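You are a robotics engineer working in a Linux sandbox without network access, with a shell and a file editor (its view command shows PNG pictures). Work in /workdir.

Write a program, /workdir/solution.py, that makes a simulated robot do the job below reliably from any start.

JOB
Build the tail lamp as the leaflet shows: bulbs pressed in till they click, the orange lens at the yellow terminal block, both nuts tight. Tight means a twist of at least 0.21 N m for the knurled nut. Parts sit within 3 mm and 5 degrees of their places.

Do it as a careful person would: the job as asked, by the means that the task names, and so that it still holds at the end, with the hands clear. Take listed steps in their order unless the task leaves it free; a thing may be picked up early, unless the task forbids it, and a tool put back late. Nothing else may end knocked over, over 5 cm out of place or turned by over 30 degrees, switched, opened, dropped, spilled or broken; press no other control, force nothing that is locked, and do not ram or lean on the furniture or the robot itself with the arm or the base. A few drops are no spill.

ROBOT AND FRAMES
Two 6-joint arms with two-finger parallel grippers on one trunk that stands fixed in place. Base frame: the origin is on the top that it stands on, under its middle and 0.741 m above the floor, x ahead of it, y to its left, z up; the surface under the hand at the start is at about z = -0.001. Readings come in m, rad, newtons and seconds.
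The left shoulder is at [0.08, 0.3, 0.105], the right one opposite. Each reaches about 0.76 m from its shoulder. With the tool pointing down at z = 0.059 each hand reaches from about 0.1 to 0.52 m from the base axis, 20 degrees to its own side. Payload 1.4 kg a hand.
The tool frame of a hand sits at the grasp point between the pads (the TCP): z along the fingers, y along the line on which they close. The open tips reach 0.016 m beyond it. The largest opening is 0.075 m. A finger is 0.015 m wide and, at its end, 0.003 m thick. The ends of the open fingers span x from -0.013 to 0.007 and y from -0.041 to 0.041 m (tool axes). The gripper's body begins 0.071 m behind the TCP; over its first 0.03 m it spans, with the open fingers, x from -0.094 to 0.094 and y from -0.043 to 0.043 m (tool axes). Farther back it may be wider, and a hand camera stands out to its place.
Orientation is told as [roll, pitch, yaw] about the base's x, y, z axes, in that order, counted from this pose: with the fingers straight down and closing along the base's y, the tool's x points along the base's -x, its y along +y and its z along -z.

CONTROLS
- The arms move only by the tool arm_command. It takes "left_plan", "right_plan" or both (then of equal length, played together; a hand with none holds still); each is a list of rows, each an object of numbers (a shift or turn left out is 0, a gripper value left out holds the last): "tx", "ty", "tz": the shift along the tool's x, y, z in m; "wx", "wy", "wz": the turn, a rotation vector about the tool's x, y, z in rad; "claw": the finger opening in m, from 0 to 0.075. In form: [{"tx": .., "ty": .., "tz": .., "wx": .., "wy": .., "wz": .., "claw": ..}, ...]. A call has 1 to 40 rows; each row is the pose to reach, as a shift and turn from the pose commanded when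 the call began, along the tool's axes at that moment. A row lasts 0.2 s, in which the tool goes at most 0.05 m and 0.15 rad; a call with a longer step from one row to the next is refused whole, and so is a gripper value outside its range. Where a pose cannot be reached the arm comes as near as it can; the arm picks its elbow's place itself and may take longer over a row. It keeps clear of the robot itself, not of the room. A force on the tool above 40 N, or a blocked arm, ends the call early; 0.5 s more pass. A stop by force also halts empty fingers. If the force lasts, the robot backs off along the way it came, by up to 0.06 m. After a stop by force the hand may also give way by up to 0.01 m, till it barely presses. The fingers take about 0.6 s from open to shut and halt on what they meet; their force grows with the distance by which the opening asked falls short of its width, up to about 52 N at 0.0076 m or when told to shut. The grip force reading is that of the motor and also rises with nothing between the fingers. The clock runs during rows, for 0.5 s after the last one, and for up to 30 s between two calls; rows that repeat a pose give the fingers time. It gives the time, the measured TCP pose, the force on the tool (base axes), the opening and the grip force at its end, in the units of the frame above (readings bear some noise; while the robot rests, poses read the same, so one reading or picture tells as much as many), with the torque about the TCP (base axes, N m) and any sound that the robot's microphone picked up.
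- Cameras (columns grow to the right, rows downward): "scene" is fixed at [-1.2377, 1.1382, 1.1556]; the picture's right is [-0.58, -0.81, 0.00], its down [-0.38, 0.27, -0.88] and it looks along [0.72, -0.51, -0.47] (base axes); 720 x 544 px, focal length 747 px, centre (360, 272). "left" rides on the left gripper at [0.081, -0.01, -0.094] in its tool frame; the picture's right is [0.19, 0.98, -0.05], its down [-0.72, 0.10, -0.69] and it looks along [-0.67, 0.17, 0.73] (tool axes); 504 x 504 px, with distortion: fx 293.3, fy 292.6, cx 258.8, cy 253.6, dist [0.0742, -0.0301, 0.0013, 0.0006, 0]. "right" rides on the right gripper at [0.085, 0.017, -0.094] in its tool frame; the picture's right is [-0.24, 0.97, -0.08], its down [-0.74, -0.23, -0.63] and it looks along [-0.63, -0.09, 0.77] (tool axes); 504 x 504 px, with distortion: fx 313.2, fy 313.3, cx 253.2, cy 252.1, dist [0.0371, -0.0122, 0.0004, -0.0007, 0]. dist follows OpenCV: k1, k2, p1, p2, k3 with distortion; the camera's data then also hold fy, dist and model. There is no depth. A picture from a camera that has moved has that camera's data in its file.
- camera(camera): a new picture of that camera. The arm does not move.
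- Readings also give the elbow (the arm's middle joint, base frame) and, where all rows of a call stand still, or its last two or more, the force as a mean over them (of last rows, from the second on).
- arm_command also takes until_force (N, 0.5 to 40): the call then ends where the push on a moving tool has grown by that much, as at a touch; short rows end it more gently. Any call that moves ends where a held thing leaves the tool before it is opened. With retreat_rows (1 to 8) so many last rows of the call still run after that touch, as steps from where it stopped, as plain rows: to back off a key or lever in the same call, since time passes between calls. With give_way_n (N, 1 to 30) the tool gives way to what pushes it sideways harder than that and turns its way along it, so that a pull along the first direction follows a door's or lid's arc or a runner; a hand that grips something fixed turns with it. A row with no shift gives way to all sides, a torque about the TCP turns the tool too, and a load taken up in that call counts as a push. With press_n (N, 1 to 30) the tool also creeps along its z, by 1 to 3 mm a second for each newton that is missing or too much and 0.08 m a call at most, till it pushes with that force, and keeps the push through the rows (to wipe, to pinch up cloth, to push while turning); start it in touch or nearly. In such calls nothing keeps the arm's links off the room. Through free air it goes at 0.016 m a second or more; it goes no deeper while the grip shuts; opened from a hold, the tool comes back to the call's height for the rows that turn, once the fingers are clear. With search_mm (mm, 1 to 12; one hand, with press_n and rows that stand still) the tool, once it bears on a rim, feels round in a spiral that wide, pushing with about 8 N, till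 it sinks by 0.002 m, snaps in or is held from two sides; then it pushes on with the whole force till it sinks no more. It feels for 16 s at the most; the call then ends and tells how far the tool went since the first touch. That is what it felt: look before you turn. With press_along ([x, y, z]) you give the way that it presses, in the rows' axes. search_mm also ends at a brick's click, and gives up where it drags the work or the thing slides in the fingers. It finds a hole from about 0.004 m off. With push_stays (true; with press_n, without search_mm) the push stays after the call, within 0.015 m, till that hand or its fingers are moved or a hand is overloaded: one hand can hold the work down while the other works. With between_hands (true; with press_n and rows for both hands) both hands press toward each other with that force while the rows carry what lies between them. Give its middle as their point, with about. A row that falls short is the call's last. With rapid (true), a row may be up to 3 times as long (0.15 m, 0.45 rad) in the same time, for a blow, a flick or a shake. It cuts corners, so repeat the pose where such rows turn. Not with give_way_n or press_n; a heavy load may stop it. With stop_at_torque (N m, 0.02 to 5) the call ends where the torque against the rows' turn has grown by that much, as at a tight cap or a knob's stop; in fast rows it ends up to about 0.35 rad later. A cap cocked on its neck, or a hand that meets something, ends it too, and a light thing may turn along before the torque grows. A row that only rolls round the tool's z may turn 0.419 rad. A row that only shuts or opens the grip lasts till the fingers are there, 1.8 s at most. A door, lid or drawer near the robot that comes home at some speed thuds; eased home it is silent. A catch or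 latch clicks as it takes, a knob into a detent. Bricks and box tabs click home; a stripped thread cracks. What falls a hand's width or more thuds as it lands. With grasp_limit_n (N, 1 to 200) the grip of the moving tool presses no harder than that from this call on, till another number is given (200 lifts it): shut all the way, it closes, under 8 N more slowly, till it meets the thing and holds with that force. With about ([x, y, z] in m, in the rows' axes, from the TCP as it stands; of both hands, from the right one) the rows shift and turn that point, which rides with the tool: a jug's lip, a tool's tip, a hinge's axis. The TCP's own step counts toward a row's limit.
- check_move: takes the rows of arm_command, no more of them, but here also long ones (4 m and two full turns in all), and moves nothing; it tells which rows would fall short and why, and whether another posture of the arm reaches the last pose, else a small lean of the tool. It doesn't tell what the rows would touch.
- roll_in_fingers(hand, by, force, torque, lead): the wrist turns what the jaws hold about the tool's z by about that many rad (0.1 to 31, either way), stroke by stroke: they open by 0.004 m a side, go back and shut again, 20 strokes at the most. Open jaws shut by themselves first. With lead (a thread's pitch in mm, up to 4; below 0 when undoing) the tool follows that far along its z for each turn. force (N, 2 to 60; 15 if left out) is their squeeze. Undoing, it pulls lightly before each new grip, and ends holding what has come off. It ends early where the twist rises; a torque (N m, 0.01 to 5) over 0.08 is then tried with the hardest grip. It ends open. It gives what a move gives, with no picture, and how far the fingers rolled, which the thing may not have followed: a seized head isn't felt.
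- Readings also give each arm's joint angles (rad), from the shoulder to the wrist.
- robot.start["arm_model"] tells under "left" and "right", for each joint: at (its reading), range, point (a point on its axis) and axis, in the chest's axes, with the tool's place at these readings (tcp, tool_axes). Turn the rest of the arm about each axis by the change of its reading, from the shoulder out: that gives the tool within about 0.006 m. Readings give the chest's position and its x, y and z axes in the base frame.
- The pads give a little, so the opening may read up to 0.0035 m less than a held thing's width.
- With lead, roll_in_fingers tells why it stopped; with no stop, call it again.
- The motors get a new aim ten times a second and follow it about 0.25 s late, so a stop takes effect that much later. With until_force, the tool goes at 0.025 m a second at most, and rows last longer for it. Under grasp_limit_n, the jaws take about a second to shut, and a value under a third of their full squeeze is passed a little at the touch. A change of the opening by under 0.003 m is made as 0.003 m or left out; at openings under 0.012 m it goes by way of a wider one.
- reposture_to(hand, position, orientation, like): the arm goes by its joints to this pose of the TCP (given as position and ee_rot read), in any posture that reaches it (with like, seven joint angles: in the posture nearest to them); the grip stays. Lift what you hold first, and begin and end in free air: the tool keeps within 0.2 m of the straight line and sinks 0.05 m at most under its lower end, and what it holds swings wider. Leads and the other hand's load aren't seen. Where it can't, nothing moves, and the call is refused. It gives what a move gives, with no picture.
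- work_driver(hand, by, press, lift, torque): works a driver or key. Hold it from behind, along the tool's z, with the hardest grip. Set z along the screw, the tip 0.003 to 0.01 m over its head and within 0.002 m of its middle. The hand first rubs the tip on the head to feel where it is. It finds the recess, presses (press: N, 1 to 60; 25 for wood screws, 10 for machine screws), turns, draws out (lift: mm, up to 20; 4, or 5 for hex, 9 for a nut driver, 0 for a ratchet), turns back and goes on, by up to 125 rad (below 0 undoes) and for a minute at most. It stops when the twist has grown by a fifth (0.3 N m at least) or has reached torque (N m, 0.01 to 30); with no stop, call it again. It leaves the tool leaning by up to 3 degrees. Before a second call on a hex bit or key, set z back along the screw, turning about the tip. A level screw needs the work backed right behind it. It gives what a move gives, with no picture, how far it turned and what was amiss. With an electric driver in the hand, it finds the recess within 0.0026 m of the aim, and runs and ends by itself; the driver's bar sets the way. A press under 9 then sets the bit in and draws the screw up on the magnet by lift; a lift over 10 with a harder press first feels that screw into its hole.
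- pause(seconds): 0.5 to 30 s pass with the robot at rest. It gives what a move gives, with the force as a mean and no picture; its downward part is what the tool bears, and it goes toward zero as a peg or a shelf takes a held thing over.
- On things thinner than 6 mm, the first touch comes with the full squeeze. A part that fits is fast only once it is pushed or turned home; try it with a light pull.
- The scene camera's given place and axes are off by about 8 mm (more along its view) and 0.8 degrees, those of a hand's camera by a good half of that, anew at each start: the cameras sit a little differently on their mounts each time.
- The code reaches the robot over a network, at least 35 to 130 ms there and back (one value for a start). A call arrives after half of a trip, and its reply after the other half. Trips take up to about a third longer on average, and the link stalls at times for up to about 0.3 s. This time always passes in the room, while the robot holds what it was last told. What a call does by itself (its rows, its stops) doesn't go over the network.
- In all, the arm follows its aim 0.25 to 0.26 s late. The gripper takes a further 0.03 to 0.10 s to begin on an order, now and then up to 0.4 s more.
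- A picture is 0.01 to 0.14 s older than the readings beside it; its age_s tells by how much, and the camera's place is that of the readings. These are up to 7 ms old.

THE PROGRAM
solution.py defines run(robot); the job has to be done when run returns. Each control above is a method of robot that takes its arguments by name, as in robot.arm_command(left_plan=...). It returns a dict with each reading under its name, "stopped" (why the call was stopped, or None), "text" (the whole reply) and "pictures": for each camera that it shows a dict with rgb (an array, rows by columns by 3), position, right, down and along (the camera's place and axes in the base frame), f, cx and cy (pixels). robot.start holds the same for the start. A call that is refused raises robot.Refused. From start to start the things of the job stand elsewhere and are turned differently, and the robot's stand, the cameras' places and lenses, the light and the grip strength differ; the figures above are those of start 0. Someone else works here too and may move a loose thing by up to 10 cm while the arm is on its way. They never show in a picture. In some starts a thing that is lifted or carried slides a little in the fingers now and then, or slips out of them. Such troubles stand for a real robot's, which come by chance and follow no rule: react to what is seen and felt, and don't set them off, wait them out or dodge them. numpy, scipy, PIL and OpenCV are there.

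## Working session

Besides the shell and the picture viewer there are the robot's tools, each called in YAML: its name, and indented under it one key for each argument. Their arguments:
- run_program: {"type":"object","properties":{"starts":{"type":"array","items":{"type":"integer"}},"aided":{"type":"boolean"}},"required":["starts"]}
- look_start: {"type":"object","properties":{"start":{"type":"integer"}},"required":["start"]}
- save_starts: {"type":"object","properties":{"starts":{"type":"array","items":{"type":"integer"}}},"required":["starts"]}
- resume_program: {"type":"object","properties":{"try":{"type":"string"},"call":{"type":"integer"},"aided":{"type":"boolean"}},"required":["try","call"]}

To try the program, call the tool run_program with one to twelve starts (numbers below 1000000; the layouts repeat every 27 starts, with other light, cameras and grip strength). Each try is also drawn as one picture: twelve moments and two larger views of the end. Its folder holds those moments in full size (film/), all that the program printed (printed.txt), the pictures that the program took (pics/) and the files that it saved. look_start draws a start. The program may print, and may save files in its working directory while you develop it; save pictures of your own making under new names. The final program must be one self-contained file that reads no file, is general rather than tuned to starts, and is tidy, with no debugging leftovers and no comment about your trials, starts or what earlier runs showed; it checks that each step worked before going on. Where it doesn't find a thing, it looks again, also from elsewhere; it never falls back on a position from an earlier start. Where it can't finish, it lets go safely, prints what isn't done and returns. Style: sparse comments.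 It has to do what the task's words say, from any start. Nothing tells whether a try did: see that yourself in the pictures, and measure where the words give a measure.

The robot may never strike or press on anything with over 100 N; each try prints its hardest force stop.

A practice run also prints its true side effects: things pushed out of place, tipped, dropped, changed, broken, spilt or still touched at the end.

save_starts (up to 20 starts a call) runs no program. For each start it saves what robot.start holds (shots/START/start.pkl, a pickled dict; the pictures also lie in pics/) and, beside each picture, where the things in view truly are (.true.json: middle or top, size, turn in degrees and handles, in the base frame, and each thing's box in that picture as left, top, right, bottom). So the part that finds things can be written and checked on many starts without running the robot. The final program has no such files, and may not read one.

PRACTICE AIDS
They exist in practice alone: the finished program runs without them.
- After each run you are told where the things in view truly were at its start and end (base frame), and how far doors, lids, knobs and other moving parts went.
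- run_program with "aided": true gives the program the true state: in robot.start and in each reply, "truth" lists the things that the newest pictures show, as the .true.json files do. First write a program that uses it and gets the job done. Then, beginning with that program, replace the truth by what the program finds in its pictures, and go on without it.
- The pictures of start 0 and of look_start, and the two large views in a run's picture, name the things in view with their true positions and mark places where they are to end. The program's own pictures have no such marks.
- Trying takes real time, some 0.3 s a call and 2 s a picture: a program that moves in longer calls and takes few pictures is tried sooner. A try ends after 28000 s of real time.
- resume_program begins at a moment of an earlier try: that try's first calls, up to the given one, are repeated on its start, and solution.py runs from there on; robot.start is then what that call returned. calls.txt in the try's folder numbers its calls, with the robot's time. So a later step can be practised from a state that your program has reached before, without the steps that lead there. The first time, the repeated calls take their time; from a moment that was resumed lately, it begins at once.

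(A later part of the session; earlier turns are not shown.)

```bash
cd /workdir && cut -c1-330 runs/017*/log.txt runs/018*/log.txt; ls runs/017* runs/018*
```

```text
190 arm_command {'the right tool went since the first touch': [-0.0001, 0.0001, -0.0013]}
17.100000000000023 [ 2.1  1.7 12. ]
  track check_hold reflector 0.94 credit 0.90 [ -0.15  -0.19  -2.36 -68.3    1.53  -0.48]
192 observe reflector [-1.94 -2.55 55.8 ] ax [-0.07 -0.34] yaw -179.93 sup [  0.9  184.     0.95 208.     0.44  14.     0.88 128.  ] trim [-0.44  0.73  0.76  1.49 -1.59  1.77] grip [-17.54  -0.39  21.03] [ 0.34 18.88 -0.23] H [289.13 137.81]
193 arm_command {'the right tool went since the first touch': [-0.0004, 0.0002, -0.0004]}
17.19999999999999 [ 0.  -0.9  6.4]
  track check_hold reflector 0.95 credit 0.90 [  0.16  -0.06  -0.17 -27.59   5.8   -2.3 ]
195 observe reflector [-2.42 -3.09 55.88] ax [-0.06  0.12] yaw 179.84 sup [  0.91 186.     0.97 205.     0.53  13.     0.89 127.  ] trim [ 0.08  1.15  0.82  4.06 -0.6  -0.84] grip [-17.33  -0.48  21.24] [ 0.17 20.61 -0.12] H [289.23 137.7 ]
190 arm_command {'the right tool went since the first touch': [-0.0001, -0.0004, -0.0019]}
17.599999999999994 [ 0.8 -0.7  7.2]
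  track check_hold reflector 0.55 credit 0.56 [   0.51   -0.27   -1.18 -138.08    6.82   -4.62]
192 observe reflector [-2.48 -2.16 55.98] ax [ 0.09 -0.64] yaw 179.52 sup [  0.87 206.     0.93 145.     0.42  38.     0.65  35.  ] trim [ 3.11  0.21  1.23  5.44 -1.22 -2.82] grip [-17.47  -0.06  19.4 ] [ 1.17 23.65 -0.06] H [238.98 173.41]
193 arm_command {'the right tool went since the first touch': [-0.0003, 0.0, -0.0006]}
17.299999999999983 [-0.5 -1.3  7.2]
  track check_hold reflector 0.88 credit 0.86 [-0.01  0.11  0.59  3.34 -1.27  1.29]
195 observe reflector [-2.68 -2.5  56.07] ax [ 0.15 -0.11] yaw 179.45 sup [  0.84 206.     0.92 146.     0.4   31.     0.72  36.  ] trim [ 2.51  0.56  1.38  5.07 -1.05 -3.4 ] grip [-17.76  -0.01  18.8 ] [ 0.99 23.49 -0.11] H [239.03 172.71]
runs/017_start5:
calls.txt
film
film.png
log.txt
o0192_obs_reflector.jpg
o0195_obs_reflector.jpg
pics
printed.txt
solution.py

runs/018_start7:
calls.txt
film
film.png
log.txt
o0192_obs_reflector.jpg
o0195_obs_reflector.jpg
pics
printed.txt
solution.py
```

```bash
cd /workdir && wc -l src/* dev/*.py | tail -60 && cat build.sh ed.py
```

```text
    96 src/a_geom.py
   255 src/b_shapes.py
   232 src/c_arm.py
   300 src/d_vision.py
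   367 src/e_cell.py
   169 src/f_survey.py
   140 src/g_job.py
    69 dev/base0.py
    40 dev/dbg.py
    60 dev/hooks.py
    12 dev/plot.py
    11 dev/r_cal.py
    23 dev/r_cal2.py
    18 dev/r_cal3.py
    12 dev/r_p1.py
    16 dev/r_p2.py
     8 dev/r_p3.py
    22 dev/stats.py
     9 dev/t1.py
    32 dev/t10.py
    37 dev/t11.py
    20 dev/t12.py
    23 dev/t13.py
    28 dev/t14.py
    32 dev/t15.py
    22 dev/t16.py
    18 dev/t17.py
     7 dev/t18.py
    51 dev/t2.py
    26 dev/t20.py
    13 dev/t21.py
    14 dev/t22.py
    17 dev/t23.py
    17 dev/t24.py
    10 dev/t25.py
     5 dev/t26.py
    34 dev/t3.py
    50 dev/t4.py
    22 dev/t5.py
    64 dev/t6.py
     9 dev/t7.py
     8 dev/t8.py
    21 dev/t9.py
    63 dev/vis0.py
  2502 total
#!/bin/bash
cd /workdir; cat src/[a-g]_*.py > solution.py
for f in "$@"; do cat dev/$f.py >> solution.py; done
python3 -m py_compile solution.py
def sub(path, old, new):
    path='/workdir/src/'+[f for f in __import__('os').listdir('/workdir/src') if f.startswith(path+'_')][0] if len(path)==1 else path
    s=open(path).read(); assert s.count(old)==1,(path,s.count(old),old); open(path,'w').write(s.replace(old,new))
def cut(path, a, b, new):
    path='/workdir/src/'+[f for f in __import__('os').listdir('/workdir/src') if f.startswith(path+'_')][0] if len(path)==1 else path
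    s=open(path).read(); assert s.count(a)==1,(a,s.count(a)); i=s.index(a); j=len(s) if b is None else s.index(b,i+1); open(path,'w').write(s[:i]+new+s[j:])
```

```bash
cd /workdir && cat src/a_geom.py src/b_shapes.py src/c_arm.py
```

```text
"""Builds the tail lamp: reflector, bulbs, gasket, lenses, bezel, nuts.

The arms first calibrate themselves against the housing. From then on every part is located by
fitting its outline to the hand cameras' pictures: where it lies, in the hand, and in its seat.
"""
import itertools

import cv2
import numpy as np
from numpy.linalg import inv, norm
from scipy.linalg import block_diag
from scipy.optimize import least_squares
from scipy.spatial.transform import Rotation

cv2.setNumThreads(1)
RNG = np.random.default_rng(0)
MM = 0.001
X, Y, Z = np.eye(3)
FINGERS_DOWN = np.diag([-1.0, 1.0, -1.0])


class Setback(Exception):
    """A step went wrong in a way that another attempt may mend."""


# ---------------------------------------------------------------- geometry

def turn(v):
    return Rotation.from_rotvec(v).as_matrix()


def about(axis, angle):
    return turn(np.multiply.outer(angle, axis))


def turn_of(R):
    return Rotation.from_matrix(R[..., :3, :3]).as_rotvec()


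def unit(v):
    return v / (norm(v, axis=-1, keepdims=True) + 1e-12)


def between(a, b):
    return np.arccos(np.clip((unit(a) * unit(b)).sum(-1), -1, 1))


def swing(a, b):
    """The shortest turn that takes direction a to direction b."""
    return turn(unit(np.cross(a, b + 1e-7 * (X + Y))) * np.asarray(between(a, b))[..., None])


def pose(p=np.zeros(3), R=np.eye(3)):
    p = np.asarray(p, float)
    T = np.zeros(np.broadcast_shapes(p.shape[:-1], R.shape[:-2]) + (4, 4))
    T[..., :3, :3], T[..., :3, 3], T[..., 3, 3] = R, p, 1
    return T


def put(T, P):
    P = np.asarray(P, float)
    if P.ndim == 1:
        return T[..., :3, :3] @ P + T[..., :3, 3]
    return P @ np.swapaxes(T[..., :3, :3], -1, -2) + T[..., None, :3, 3]


def twist(x, pivot):
    """The motion that shifts the pivot by x[:3] and turns about it by x[3:]."""
    R = turn(x[..., 3:])
    return pose(pivot + x[..., :3] - R @ pivot, R)


def twist_of(T, pivot):
    return np.concatenate([put(T, pivot) - pivot, turn_of(T)], -1)


def shifted(T, d):
    return pose(d) @ T


def line(A, B, step=0.01):
    """Poses on the straight way from A to B, without A."""
    x = twist_of(B @ inv(A), A[:3, 3])
    n = int(max(norm(x[:3]), 0.2 * norm(x[3:])) / step) + 1
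    return twist(np.outer(np.arange(1, n + 1) / n, x), A[:3, 3]) @ A


def grid(*axes):
    return np.stack(np.meshgrid(*axes, indexing='ij'), -1).reshape(-1, len(axes))


def to_segment(P, a, b):
    u = np.clip(((P - a) * (b - a)).sum(-1) / ((b - a) ** 2).sum(-1), 0, 1)
    return norm(P - a - u[..., None] * (b - a), axis=-1)


# ---------------------------------------------------------------- shapes, in mm at nominal size

def circle(centre, r):
    a = np.linspace(0, 2 * np.pi, int(10 + 1.1 * r), endpoint=False)
    N = np.c_[np.cos(a), np.sin(a), 0 * a]
    return np.asarray(centre) + r * N, N


def along_rim(N):
    return N[:, [1, 0, 2]] * [-1, 1, 0]


def stroke(a, b, n):
    a, b = np.array(a, float), np.array(b, float)
    return a + np.outer((np.arange(n) + 0.5) / n, b - a), np.tile(unit(b - a), (n, 1))


def joined(pieces):
    return tuple(np.concatenate(column) for column in zip(*pieces))


def span(start, step, low, high):
    step = np.where(np.abs(step) < 1e-9, 1e-9, step)
    a, b = (low - start) / step, (high - start) / step
    return np.minimum(a, b), np.maximum(a, b)


def chord(start, step, r):
    a, b = (step ** 2).sum(-1) + 1e-12, step @ start
    root = np.sqrt(np.maximum(b * b - a * (start @ start - r * r), 0))
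    return (-b - root) / a, (-b + root) / a


def overlap(*spans):
    """Where rays from the eye (0) to their points (1) are inside all of the spans."""
    low, high = np.max([s[0] for s in spans], 0), np.min([s[1] for s in spans], 0)
    return np.maximum(low, 0), np.minimum(high, 1)


def outside(a, b):
    return np.hypot(np.maximum(a, 0), np.maximum(b, 0)) + np.minimum(np.maximum(a, b), 0)


class Drum:
    def __init__(self, r, z0, z1, x=0.0, rims=(0, 1), bore=0.0):
        self.r, self.z, self.c, self.rims, self.bore = r, (z0, z1), np.array([x, 0.0]), rims, bore

    def edges(self, eye):
        d = eye[:2] - self.c
        half = np.arccos(min(1, self.r / (norm(d) + 1e-9)))
        pieces = []
        for a in np.arctan2(d[1], d[0]) + np.array([-half, half]):
            x, y = self.c + self.r * np.array([np.cos(a), np.sin(a)])
            count = int((self.z[1] - self.z[0]) * norm(d) / norm(eye - [*self.c, self.z[0]]) / 2) if half else 0
            pieces.append(stroke((x, y, self.z[0]), (x, y, self.z[1]), count))
        for end in self.rims:
            for r in filter(None, (self.r, self.bore)):
                P, N = circle([*self.c, self.z[end]], r)
                pieces.append((P, along_rim(N)))
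        return joined(pieces)

    def hides(self, eye, P):
        d = P - eye
        low, high = overlap(chord(eye[:2] - self.c, d[:, :2], self.r - 0.2),
                            span(eye[2], d[:, 2], self.z[0] + 0.2, self.z[1] - 0.2))
        return low < high

    def distance(self, P):
        return outside(norm(P[..., :2] - self.c, axis=-1) - self.r,
                       np.maximum(self.z[0] - P[..., 2], P[..., 2] - self.z[1]))


class Ball:
    """A sphere or the cap of one above a floor; with some fullness its outline is that of a barrel."""

    def __init__(self, r, z, floor=-np.inf, fullness=0.0):
        self.r, self.c, self.floor, self.fullness = r, z * Z, floor, fullness

    def edges(self, eye):
        e = eye - self.c
        k = min(self.r / norm(e), 0.99)
        R, N = swing(Z, e), circle(0 * Z, 2 * self.r)[1]
        n = (N * np.sqrt(1 - k * k) + k * Z) @ R.T
        parts = np.c_[norm(n[:, :2], axis=1), np.abs(n[:, 2])] + 1e-9
        power = 2 - self.fullness
        gain = (parts / norm(parts, power, axis=1, keepdims=True)) ** (power - 1) / parts
        P = self.c + self.r * n * gain[:, [0, 0, 1]]
        keep = P[:, 2] > self.floor
        return P[keep], (along_rim(N) @ R.T)[keep]

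    def hides(self, eye, P):
        d = P - eye
        low, high = overlap(chord(eye - self.c, d, self.r - 0.2), span(eye[2], d[:, 2], self.floor + 0.2, 1e9))
        return low < high

    def distance(self, P):
        return np.maximum(norm(P - self.c, axis=-1) - self.r, self.floor - P[..., 2])


class Slab:
    """A flat block with rounded corners and holes along its middle line. Lips are holes that show no wall."""

    def __init__(self, a, b, z0, z1, corner=0.5, at=(0, 0), holes=(), lips=(), rims=(0, 1), step=7.0):
        self.half, self.z, self.corner, self.c = np.array([a, b]), (z0, z1), corner, np.array(at, float)
        self.holes, self.lips, self.rims = holes, lips, rims
        pieces = []
        for sign in (1, -1):
            for p, q in (((a - corner, b, 0), (corner - a, b, 0)), ((a, corner - b, 0), (a, b - corner, 0))):
                length = norm(np.subtract(p, q))
                P, T = stroke(sign * np.array(p), sign * np.array(q), int(length / step + min(length / 8, 4)) + 1)
                pieces.append((P, -along_rim(T)))
        if corner > 4:
            N = circle(0 * Z, 2)[1] @ about(Z, np.pi / 12)
            pieces.append((np.sign(N) * [a - corner, b - corner, 0] + corner * N, N))
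        for x, r in (*holes, *lips):
            P, N = circle(x * X, r)
            pieces.append((P, -N))
        P, self.N = joined(pieces)
        self.wall = (z1 - z0) * (np.arange(len(P), 0, -1) > sum(len(circle(Z, r)[0]) for _, r in lips))
        self.P = P + [*at, 0]

    def edges(self, eye):
        ray = eye - self.P - self.z[1] * Z
        wall_px = 290 * self.wall * (ray * self.N).sum(1) / (ray ** 2).sum(1)
        pieces = [(self.P[:0], self.N[:0])]
        for end in self.rims:
            facing = (eye[2] > self.z[end]) == bool(end)
            keep = (wall_px > 1.8) | (facing & (wall_px < 0.9))
            pieces.append((self.P[keep] + self.z[end] * Z, along_rim(self.N[keep])))
        return joined(pieces)

    def hides(self, eye, P):
        d = P - eye
        inner = self.half - 0.3 * self.corner - 0.2
        low, high = overlap(*(span(eye[i] - self.c[i], d[:, i], -inner[i], inner[i]) for i in (0, 1)),
                            span(eye[2], d[:, 2], self.z[0] + 0.1, self.z[1] - 0.1))
        hidden = low < high
        ends = eye[:2] - self.c + np.stack([low, high])[..., None] * d[:, :2]
        for x, r in self.holes:
            hidden &= (norm(ends - [x, 0], axis=-1) > r + 0.2).any(0)
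        for x, r in self.lips:
            hidden &= norm(ends[0] - [x, 0], axis=-1) > r + 0.2
        return hidden

    def distance(self, P):
        q = np.abs(P[..., :2] - self.c) - self.half + self.corner
        return outside(outside(q[..., 0], q[..., 1]) - self.corner,
                       np.maximum(self.z[0] - P[..., 2], P[..., 2] - self.z[1]))


SOCKETS, STUDS = (-56.0, 0.0, 56.0), (-112.0, 112.0)
DECK, STUD_TOP, BOARD = 25.0, 55.0, 8.0
GLASS, GLASS_R = 25.7, 11.0
LEAFLET_LEAN = np.radians(60)
BLOCK = np.array([-82.5, -38.0, 20.0])
STUD_HOLES = [(x, 3.25) for x in STUDS]
SHAPES = {
    'housing': [Slab(131, 30, 0, DECK, 8.4, holes=[(x, 7.45) for x in SOCKETS], rims=(1,))]
               + [Drum(2.85, DECK, STUD_TOP - 1.5, x, rims=()) for x in STUDS],
    'block': [Slab(16.5, 8, 3, BLOCK[2], at=BLOCK[:2], rims=()), Slab(13, 3, 9, 12, at=(BLOCK[0], -49), rims=())],
    'board': [Slab(204.3, 124.3, 0, 0.3, rims=(1,), step=9), Slab(210, 130, -BOARD, 0, rims=())],
    'holders': [Slab(13.5, 13.5, 0, 9, at=(-110, y), rims=()) for y in (-55, 0, 55)],
    'leaflet': [Slab(a, b, -3, 0, at=(0, y), rims=(1,), step=20)
                for a, b, y in ((210, 151, 151), (67.5, 132, 142), (204, 44, 142))],
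    'reflector': [Slab(128, 28, 0, 4, 8.5, holes=STUD_HOLES + [(x, 9) for x in SOCKETS])],
    'gasket': [Slab(128, 28, 0, 6, 8.5, holes=STUD_HOLES + [(x, 21) for x in SOCKETS])],
    'bezel': [Slab(128, 28, 0, 5, 8.5, holes=STUD_HOLES, lips=[(x, r) for x in SOCKETS for r in (21.7, 24.2)])],
    'lens': [Drum(20.3, 0, 6.5, rims=(0,)), Drum(24.5, 6.5, 9), Drum(20.5, 9, 22), Ball(38, -10, 22)],
    'bulb': [Drum(7, 0, 16, rims=(0,)), Ball(GLASS_R, GLASS, fullness=0.3)],
    'glass': [Ball(GLASS_R, 0)],
    'nut': [Drum(8, 0, 5.5, rims=(0,)), Drum(13, 5.5, 16, bore=2.8)],
}
MIDDLE_AND_REACH = {'housing': (20, 140), 'block': (20, 115), 'board': (0, 250), 'holders': (0, 145),
                    'leaflet': (0, 380), 'reflector': (2, 132), 'gasket': (3, 132), 'bezel': (2, 132),
                    'lens': (14, 27), 'bulb': (GLASS, 27), 'glass': (0, 12), 'nut': (10, 16)}
PLATES = ('reflector', 'gasket', 'bezel')
LOAD_BALLS = {'lens': np.array([(x, y, 12, 14) for x in (-9, 9) for y in (-9, 9)]), 'nut': np.array([(0, 0, 8, 15)]),
              'bulb': np.array([(0, 0, GLASS, GLASS_R), (0, 0, 6, 9)]),
              **dict.fromkeys(PLATES, grid(np.linspace(-122, 122, 13), (-22, 0, 22), (3,), (7,)))}


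class Thing:
    def __init__(self, kind, T, k, name=None):
        self.kind, self.k, self.name, self.shape = kind, k, name or kind, SHAPES[kind]
        self.carrier, self.relative = None, T

    @property
    def T(self):
        return self.carrier.T @ self.relative if self.carrier else self.relative

    @T.setter
    def T(self, T):
        self.relative = inv(self.carrier.T) @ T if self.carrier else T

    def ride(self, carrier):
        """From now on the thing moves with the carrier, or by itself if that is None."""
        self.carrier, self.T = carrier, self.T
        return self

    def at(self, P):
        return put(self.T, np.asarray(P) * self.k)

    def local(self, P):
        return (P - self.T[:3, 3]) @ self.T[:3, :3] / self.k

    @property
    def pivot(self):
        return self.at(MIDDLE_AND_REACH[self.kind][0] * Z)

    @property
    def reach(self):
        return MIDDLE_AND_REACH[self.kind][1] * self.k

    @property
    def axis(self):
        return self.T[:3, 2]

    def hides(self, eye, P):
        eye, P = self.local(eye), self.local(P)
        return np.any([part.hides(eye, P) for part in self.shape], 0)

    def edges(self, eye):
        P, tangent = joined([part.edges(self.local(eye)) for part in self.shape])
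        P = self.at(P)
        seen = ~self.hides(eye, P)
        return P[seen], tangent[seen] @ self.T[:3, :3].T

    def distance(self, P):
        P = self.local(P)
        return self.k * np.min([part.distance(P) for part in self.shape], 0)


# The hand, in mm in the tool's frame; a finger's y counts outward from its pad.
TIP = 0.016
FINGER_SECTIONS = [(16.5, -5, 3), (-6, -23, 6.5), (-30, -50, 17), (-44, -76, 24), (-51, -93, 29), (-63, -93, 29)]
FINGER_BALLS = np.array(
    [(x, 1.5, 14.5, 1.6) for x in (5.5, 1.5, -3)] + [(x, 2, 9, 2.2) for x in (5, -1, -7)]
    + [(x, 2.5, 2, 2.7) for x in (4.5, -4, -12.5)] + [(x, 3, -7, 3.5) for x in (4, -8, -20)]
    + [(x, 5.5, -19, 6) for x in (2, -13, -28)] + [(x, 9, -35, 10) for x in (-2, -23, -44)]
    + [(x, y, -56, 8) for x in (0, -30, -60, -86) for y in (6, 21)])
BODY_BALLS = np.array([(x, y, -75, 13) for x in (-4, -40, -76) for y in (-31, 0, 31)]
                      + [(-44, 0, z, 33) for z in (-105, -135, -170)] + [(10, 0, -121, 12), (45, 0, -116, 14)])


def hand_balls(gap):
    fingers = [(FINGER_BALLS * MM + [0, gap / 2, 0, 0]) * [1, side, 1, 1] for side in (1, -1)]
    return np.vstack(fingers + [BODY_BALLS * MM])


def hand_hulls(gap):
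    rings = [grid((7.3, x), (0, y), (z,)) * MM + gap / 2 * Y for z, x, y in FINGER_SECTIONS]
    hulls = [np.vstack(pair) * [1, side, 1] for pair in zip(rings, rings[1:]) for side in (1, -1)]
    return hulls + [grid((11, -90), (-48, 48), (-60, -87)) * MM]


# ---------------------------------------------------------------- one arm

class Arm:
    """Kinematics and motion. Joint angles are as the motors read them; poses are the calibrated ones."""
    JOINTS = [0, 1, 3, 4, 5, 6]
    SQUARE = np.array([0, 0, 1, 1, 1, 0]) * np.pi / 2
    FRICTION = np.array([6, 11, 10, 8, 8, 7]) * 1e-3  # how far a joint trails its aim
    SCATTER = 0.002
    SAG = np.array([0, 0.7, 1.5, 4.1, 5.5, 0]) * 1e-3  # rad per N m that the motors don't see
    PLAY_UNDER_WEIGHT = np.array([0, 4.5, 0, 1.9, 2.6, 0]) * 1e-3
    PLAY = np.array([2.8, 0.7, 0.2, 0.4, 0.9, 1.0]) * 1e-3

    def __init__(self, robot, side):
        self.robot, self.side = robot, side
        start = robot.start
        model = start['arm_model'][side]
        self.limits = np.array(model['range'])[self.JOINTS]
        self.measure_links(model, np.array(start['chest position']))
        self.read(start)
        self.aim, self.play = self.q.copy(), np.zeros(6)
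        self.mount = inv(self.reading) @ View(start['pictures'][side]).T
        self.stand, self.offset, self.trim = np.eye(4), np.zeros(6), np.eye(4)
        self.mask_margin = 14
        self.held = self.grip = None

    def measure_links(self, model, chest):
        T, points, axes = np.eye(4), [], []
        for j, angle in zip(self.JOINTS, self.SQUARE):
            point, axis = model['point'][j] + chest, unit(np.array(model['axis'][j]))
            points.append(put(T, point))
            axes.append(T[:3, :3] @ axis)
            T = T @ twist(np.r_[0, 0, 0, axis * (angle - model['at'][j])], point)
        self.points, self.axes = np.array(points), np.round(axes)
        self.home = pose(put(T, model['tcp'] + chest), FINGERS_DOWN)
        self.points[4] = self.points[5] = [points[5][0], points[5][1], points[4][2]]
        self.base = self.points[0] * [1, 1, 0]

    def links(self, q):
        T, frames = np.eye(4), []
        for j in range(6):
            R = about(self.axes[j], q[..., j] - self.SQUARE[j])
            T = T @ pose(self.points[j] - R @ self.points[j], R)
            frames.append(T)
        return frames

    def forward(self, q):
        return self.links(q)[5] @ self.home

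    def jacobian(self, q, point):
        frames = self.links(q)
        axes = np.array([T[:3, :3] @ a for T, a in zip(frames, self.axes)])
        points = np.array([put(T, p) for T, p in zip(frames, self.points)])
        return np.vstack([np.cross(axes, point - points).T, axes.T])

    def inverse(self, T):
        M = T @ inv(self.home)
        shoulder, elbow, wrist, hub = (complex(p[0], -p[2]) for p in self.points[1:5] - self.base)
        w = put(M, self.points[4]) - self.base
        heading = np.arctan2(w[..., 1], w[..., 0])
        R = about(Z, -heading) @ M[..., :3, :3]
        pitch = np.arctan2(R[..., 0, 2], R[..., 2, 2])
        goal = np.hypot(w[..., 0], w[..., 1]) - 1j * w[..., 2] - (hub - wrist) * np.exp(1j * pitch) - shoulder
        upper, fore = elbow - shoulder, wrist - elbow
        cosine = (abs(goal) ** 2 - abs(upper) ** 2 - abs(fore) ** 2) / (2 * abs(upper * fore))
        bend = np.arccos(np.clip(cosine, -1, 1)) - np.angle(fore / upper)
        lean = np.angle(goal / (upper + fore * np.exp(1j * bend)))
        angles = [heading, lean, bend, pitch - lean - bend, -np.arcsin(np.clip(R[..., 1, 2], -1, 1)),
                  np.arctan2(R[..., 1, 0], R[..., 1, 1])]
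        return np.stack(angles, -1) * self.axes.sum(1) + self.SQUARE

    def sag(self, q):
        frames = self.links(q)
        P = [put(T, p) for T, p in zip(frames, self.points)]
        masses = [(0, P[0]), (1.3, (P[1] + P[2]) / 2), (1.0, (P[2] + P[3]) / 2), (0.45, (P[3] + P[4]) / 2),
                  (0.4, P[5]), (0.8, put(frames[5] @ self.home, [-0.04, 0, -0.1]))]
        moments = [np.cross(sum(m * (at - P[j]) for m, at in masses[j:]), -9.81 * Z) for j in range(6)]
        torque = np.stack([(T[..., :3, :3] @ a * M).sum(-1) for T, a, M in zip(frames, self.axes, moments)], -1)
        return self.SAG * torque + self.PLAY_UNDER_WEIGHT * np.tanh(torque / 0.1)

    def tool_at(self, q):
        return self.trim @ self.stand @ self.forward(q + self.offset + self.sag(q))

    def joints_for(self, T):
        q = self.inverse(inv(self.trim @ self.stand) @ T) - self.offset
        return q - self.sag(q)

    @property
    def tool(self):
        return self.tool_at(self.q + self.play)

    def leeway(self, q):
        """The least room that a joint has to its end, or the elbow to being straight."""
        low = np.maximum(self.limits[:, 0], [-9, -9, 0.42, -9, -9, -9])
        return np.minimum(q - low, self.limits[:, 1] - q).min(-1)

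    def balls(self, q, gap):
        """Centres and radii of balls that stand for the hand and the arm; the camera's comes first."""
        frames = [self.trim @ self.stand @ T for T in self.links(q + self.offset + self.sag(q))]
        hand = np.vstack([[*put(self.mount, -0.013 * Z), 0.019], hand_balls(gap)])
        shoulder, elbow, wrist, hub = self.points[1:5]
        steps = np.linspace(0, 1, 6)[:, None]
        arm = [put(frames[1], shoulder + steps * (elbow - shoulder)),
               put(frames[2], wrist + steps * (elbow - wrist) * X), put(frames[3], [hub + 0.06 * X, wrist + 0.04 * X])]
        centres = np.concatenate([put(frames[5] @ self.home, hand[:, :3])] + arm, -2)
        return centres, np.r_[hand[:, 3], np.full(14, 0.042)]

    def read(self, reply):
        self.reply = reply
        value = lambda name: np.array(reply[f'{self.side}_{name}'], float)
        self.reading = pose(value('position'), Rotation.from_euler('xyz', value('ee_rot')).as_matrix() @ FINGERS_DOWN)
        self.q = self.inverse(self.reading)
        self.gap, self.force = float(value('finger_gap')), value('contact_force')

    def note(self, reply):
        self.read(reply)
        if self.held:
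            self.held.T = self.tool @ self.grip
        return reply

    def rows(self, aims):
        relative = inv(self.forward(self.aim)) @ self.forward(np.array(aims))
        turns = turn_of(relative)
        for before, v in zip(turns, turns[1:]):
            if norm(v - before) > np.pi:
                v -= 2 * np.pi * unit(v)
        keys = ('tx', 'ty', 'tz', 'wx', 'wy', 'wz')
        return [dict(zip(keys, row)) for row in np.c_[relative[:, :3, 3], turns].round(7).tolist()]

    def command(self, rows, **options):
        return self.note(self.robot.arm_command(**{self.side + '_plan': rows}, **options))

    def send(self, aims, claw=None, **options):
        """Runs the joint aims as rows, and tells whether all of them were carried out."""
        for first in range(0, len(aims), 40):
            part = aims[first:first + 40]
            rows = [row if claw is None else dict(row, claw=float(claw)) for row in self.rows(part)]
            reply = self.command(rows, **options)
            if reply['stopped'] or 'out of reach' in reply['text']:
                self.aim = self.q.copy()
                return False
            self.aim = np.array(part[-1])
            self.play = -self.PLAY * np.tanh((self.aim - self.q) / 0.003)
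        return True

    def paced(self, way, speed):
        """Joint waypoints spaced out into rows that start and end gently."""
        way = np.vstack([self.q, way])
        dense = np.vstack([np.linspace(a, b, 8, endpoint=False) for a, b in zip(way, way[1:])] + [way[-1]])
        T = self.forward(dense)
        effort = np.maximum(norm(np.diff(T[:, :3, 3], axis=0), axis=1) / (0.2 * speed),
                            norm(turn_of(inv(T[:-1]) @ T[1:]), axis=1) / 0.1)
        effort = np.r_[0, np.cumsum(effort + 1e-9)]
        count = int(effort[-1]) + 3
        pace = np.minimum(np.minimum(np.arange(count), np.arange(count)[::-1]) + 1, 3)
        marks = np.cumsum(pace) / pace.sum() * effort[-1]
        return np.array([np.interp(marks, effort, dense[:, j]) for j in range(6)]).T

    def follow(self, way, speed=0.15, claw=None, free=True, **options):
        """Moves through joint waypoints, each joint's aim leading by what its friction takes."""
        path = self.paced(way, speed)
        lead, aims = np.zeros(6), []
        for before, q in zip(np.vstack([self.q, path]), path):
            lead = np.clip(lead + 2 * (q - before), -self.FRICTION, self.FRICTION)
            aims.append(q + lead)
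        slack = int(np.abs(self.aim - self.q).max() / 0.03)
        aims = list(np.linspace(self.aim, self.q, slack + 1)[1:]) + aims
        done = self.send(aims, claw, **options)
        if done and free:
            sliding = np.abs(lead) >= self.FRICTION
            excess = self.q - self.aim - np.clip(self.q - self.aim, -self.FRICTION, self.FRICTION)
            miss = np.where(sliding, self.q - path[-1], excess)
            self.aim += miss - 0.6 * np.clip(miss, -0.005, 0.005)
        return done

    def glide(self, T, speed=0.06, **options):
        way = self.joints_for(line(self.tool, T))
        if self.leeway(way[-1]) < 0:
            raise Setback('a pose is out of reach')
        return self.follow(way, speed, **options)

    def shoulder_step(self, q, drop):
        """The turn of the shoulder alone that lowers the tool by so much."""
        return -np.eye(6)[1] * drop / self.jacobian(q, self.forward(q)[:3, 3])[2, 1]

    def dip(self, drop, speed=0.01, **options):
        """Lowers the tool by the shoulder alone, so that the other joints stay as they were settled."""
        step = self.shoulder_step(self.q, drop)
        goal = np.where(step != 0, self.q + step + np.sign(step) * self.FRICTION, self.aim)
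        return self.send(np.linspace(self.aim, goal, int(abs(drop) / (0.2 * speed)) + 4)[1:], **options)

    def miss(self, T, points, tolerance):
        """How far points that ride with the tool are from where T has them, in tolerances, and its Jacobian.

        The tolerances are: across the way of a dip, in height, and in angle.
        """
        across, height, angle = tolerance
        now = put(self.tool, points)
        jacobians = [self.jacobian(self.q + self.offset, p) for p in now]
        shears = [np.eye(3) - np.outer(J[:3, 1] / J[2, 1] - Z, Z) for J in jacobians]
        W = block_diag(*[S / [[across], [across], [height]] for S in shears], np.eye(3) / angle)
        return (W @ np.r_[(put(T, points) - now).ravel(), turn_of(T @ inv(self.tool))],
                W @ np.vstack([J[:3] for J in jacobians] + [jacobians[0][3:]]))

    def error(self, T, points, tolerance):
        return norm(self.miss(T, points, tolerance)[0].reshape(-1, 3), axis=1).max()

    def settle(self, T, points, tolerance, tries=12, free=True):
        """Nudges as few joints as will do, till the points are within the tolerance."""
        extra = np.zeros(6)
        for _ in range(tries):
            if self.error(T, points, tolerance) < 1:
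                return True
            miss, J = self.miss(T, points, tolerance)
            options = []
            for use in itertools.islice(itertools.product((0, 1), repeat=6), 1, None):
                A = J * use
                step = np.linalg.solve(A.T @ A + 200 * np.eye(6), A.T @ miss)
                options.append((-((A @ step - miss) ** 2).sum() - 0.4 * ((A * self.SCATTER) ** 2).sum(), step))
            step, before = best_of(options, 1)[0], self.q
            way = np.sign(step)
            self.send([before + step + way * (self.FRICTION - 0.5 * self.SCATTER) + np.where(extra * way > 0, extra, 0)])
            moved = self.q - before
            stuck = (way != 0) & (moved * way < 0.0008)
            extra = np.clip(np.where(stuck, extra + 0.001 * way, 0), -0.005, 0.005)
            if free:
                self.aim += np.where(stuck, -0.0007 * way, 0.35 * (moved - step))
        return self.error(T, points, tolerance) < 1

    def fingers(self, gap, force=200):
        self.command([dict(claw=float(np.clip(gap, 0, 0.075)))] * 2, grasp_limit_n=force)
```

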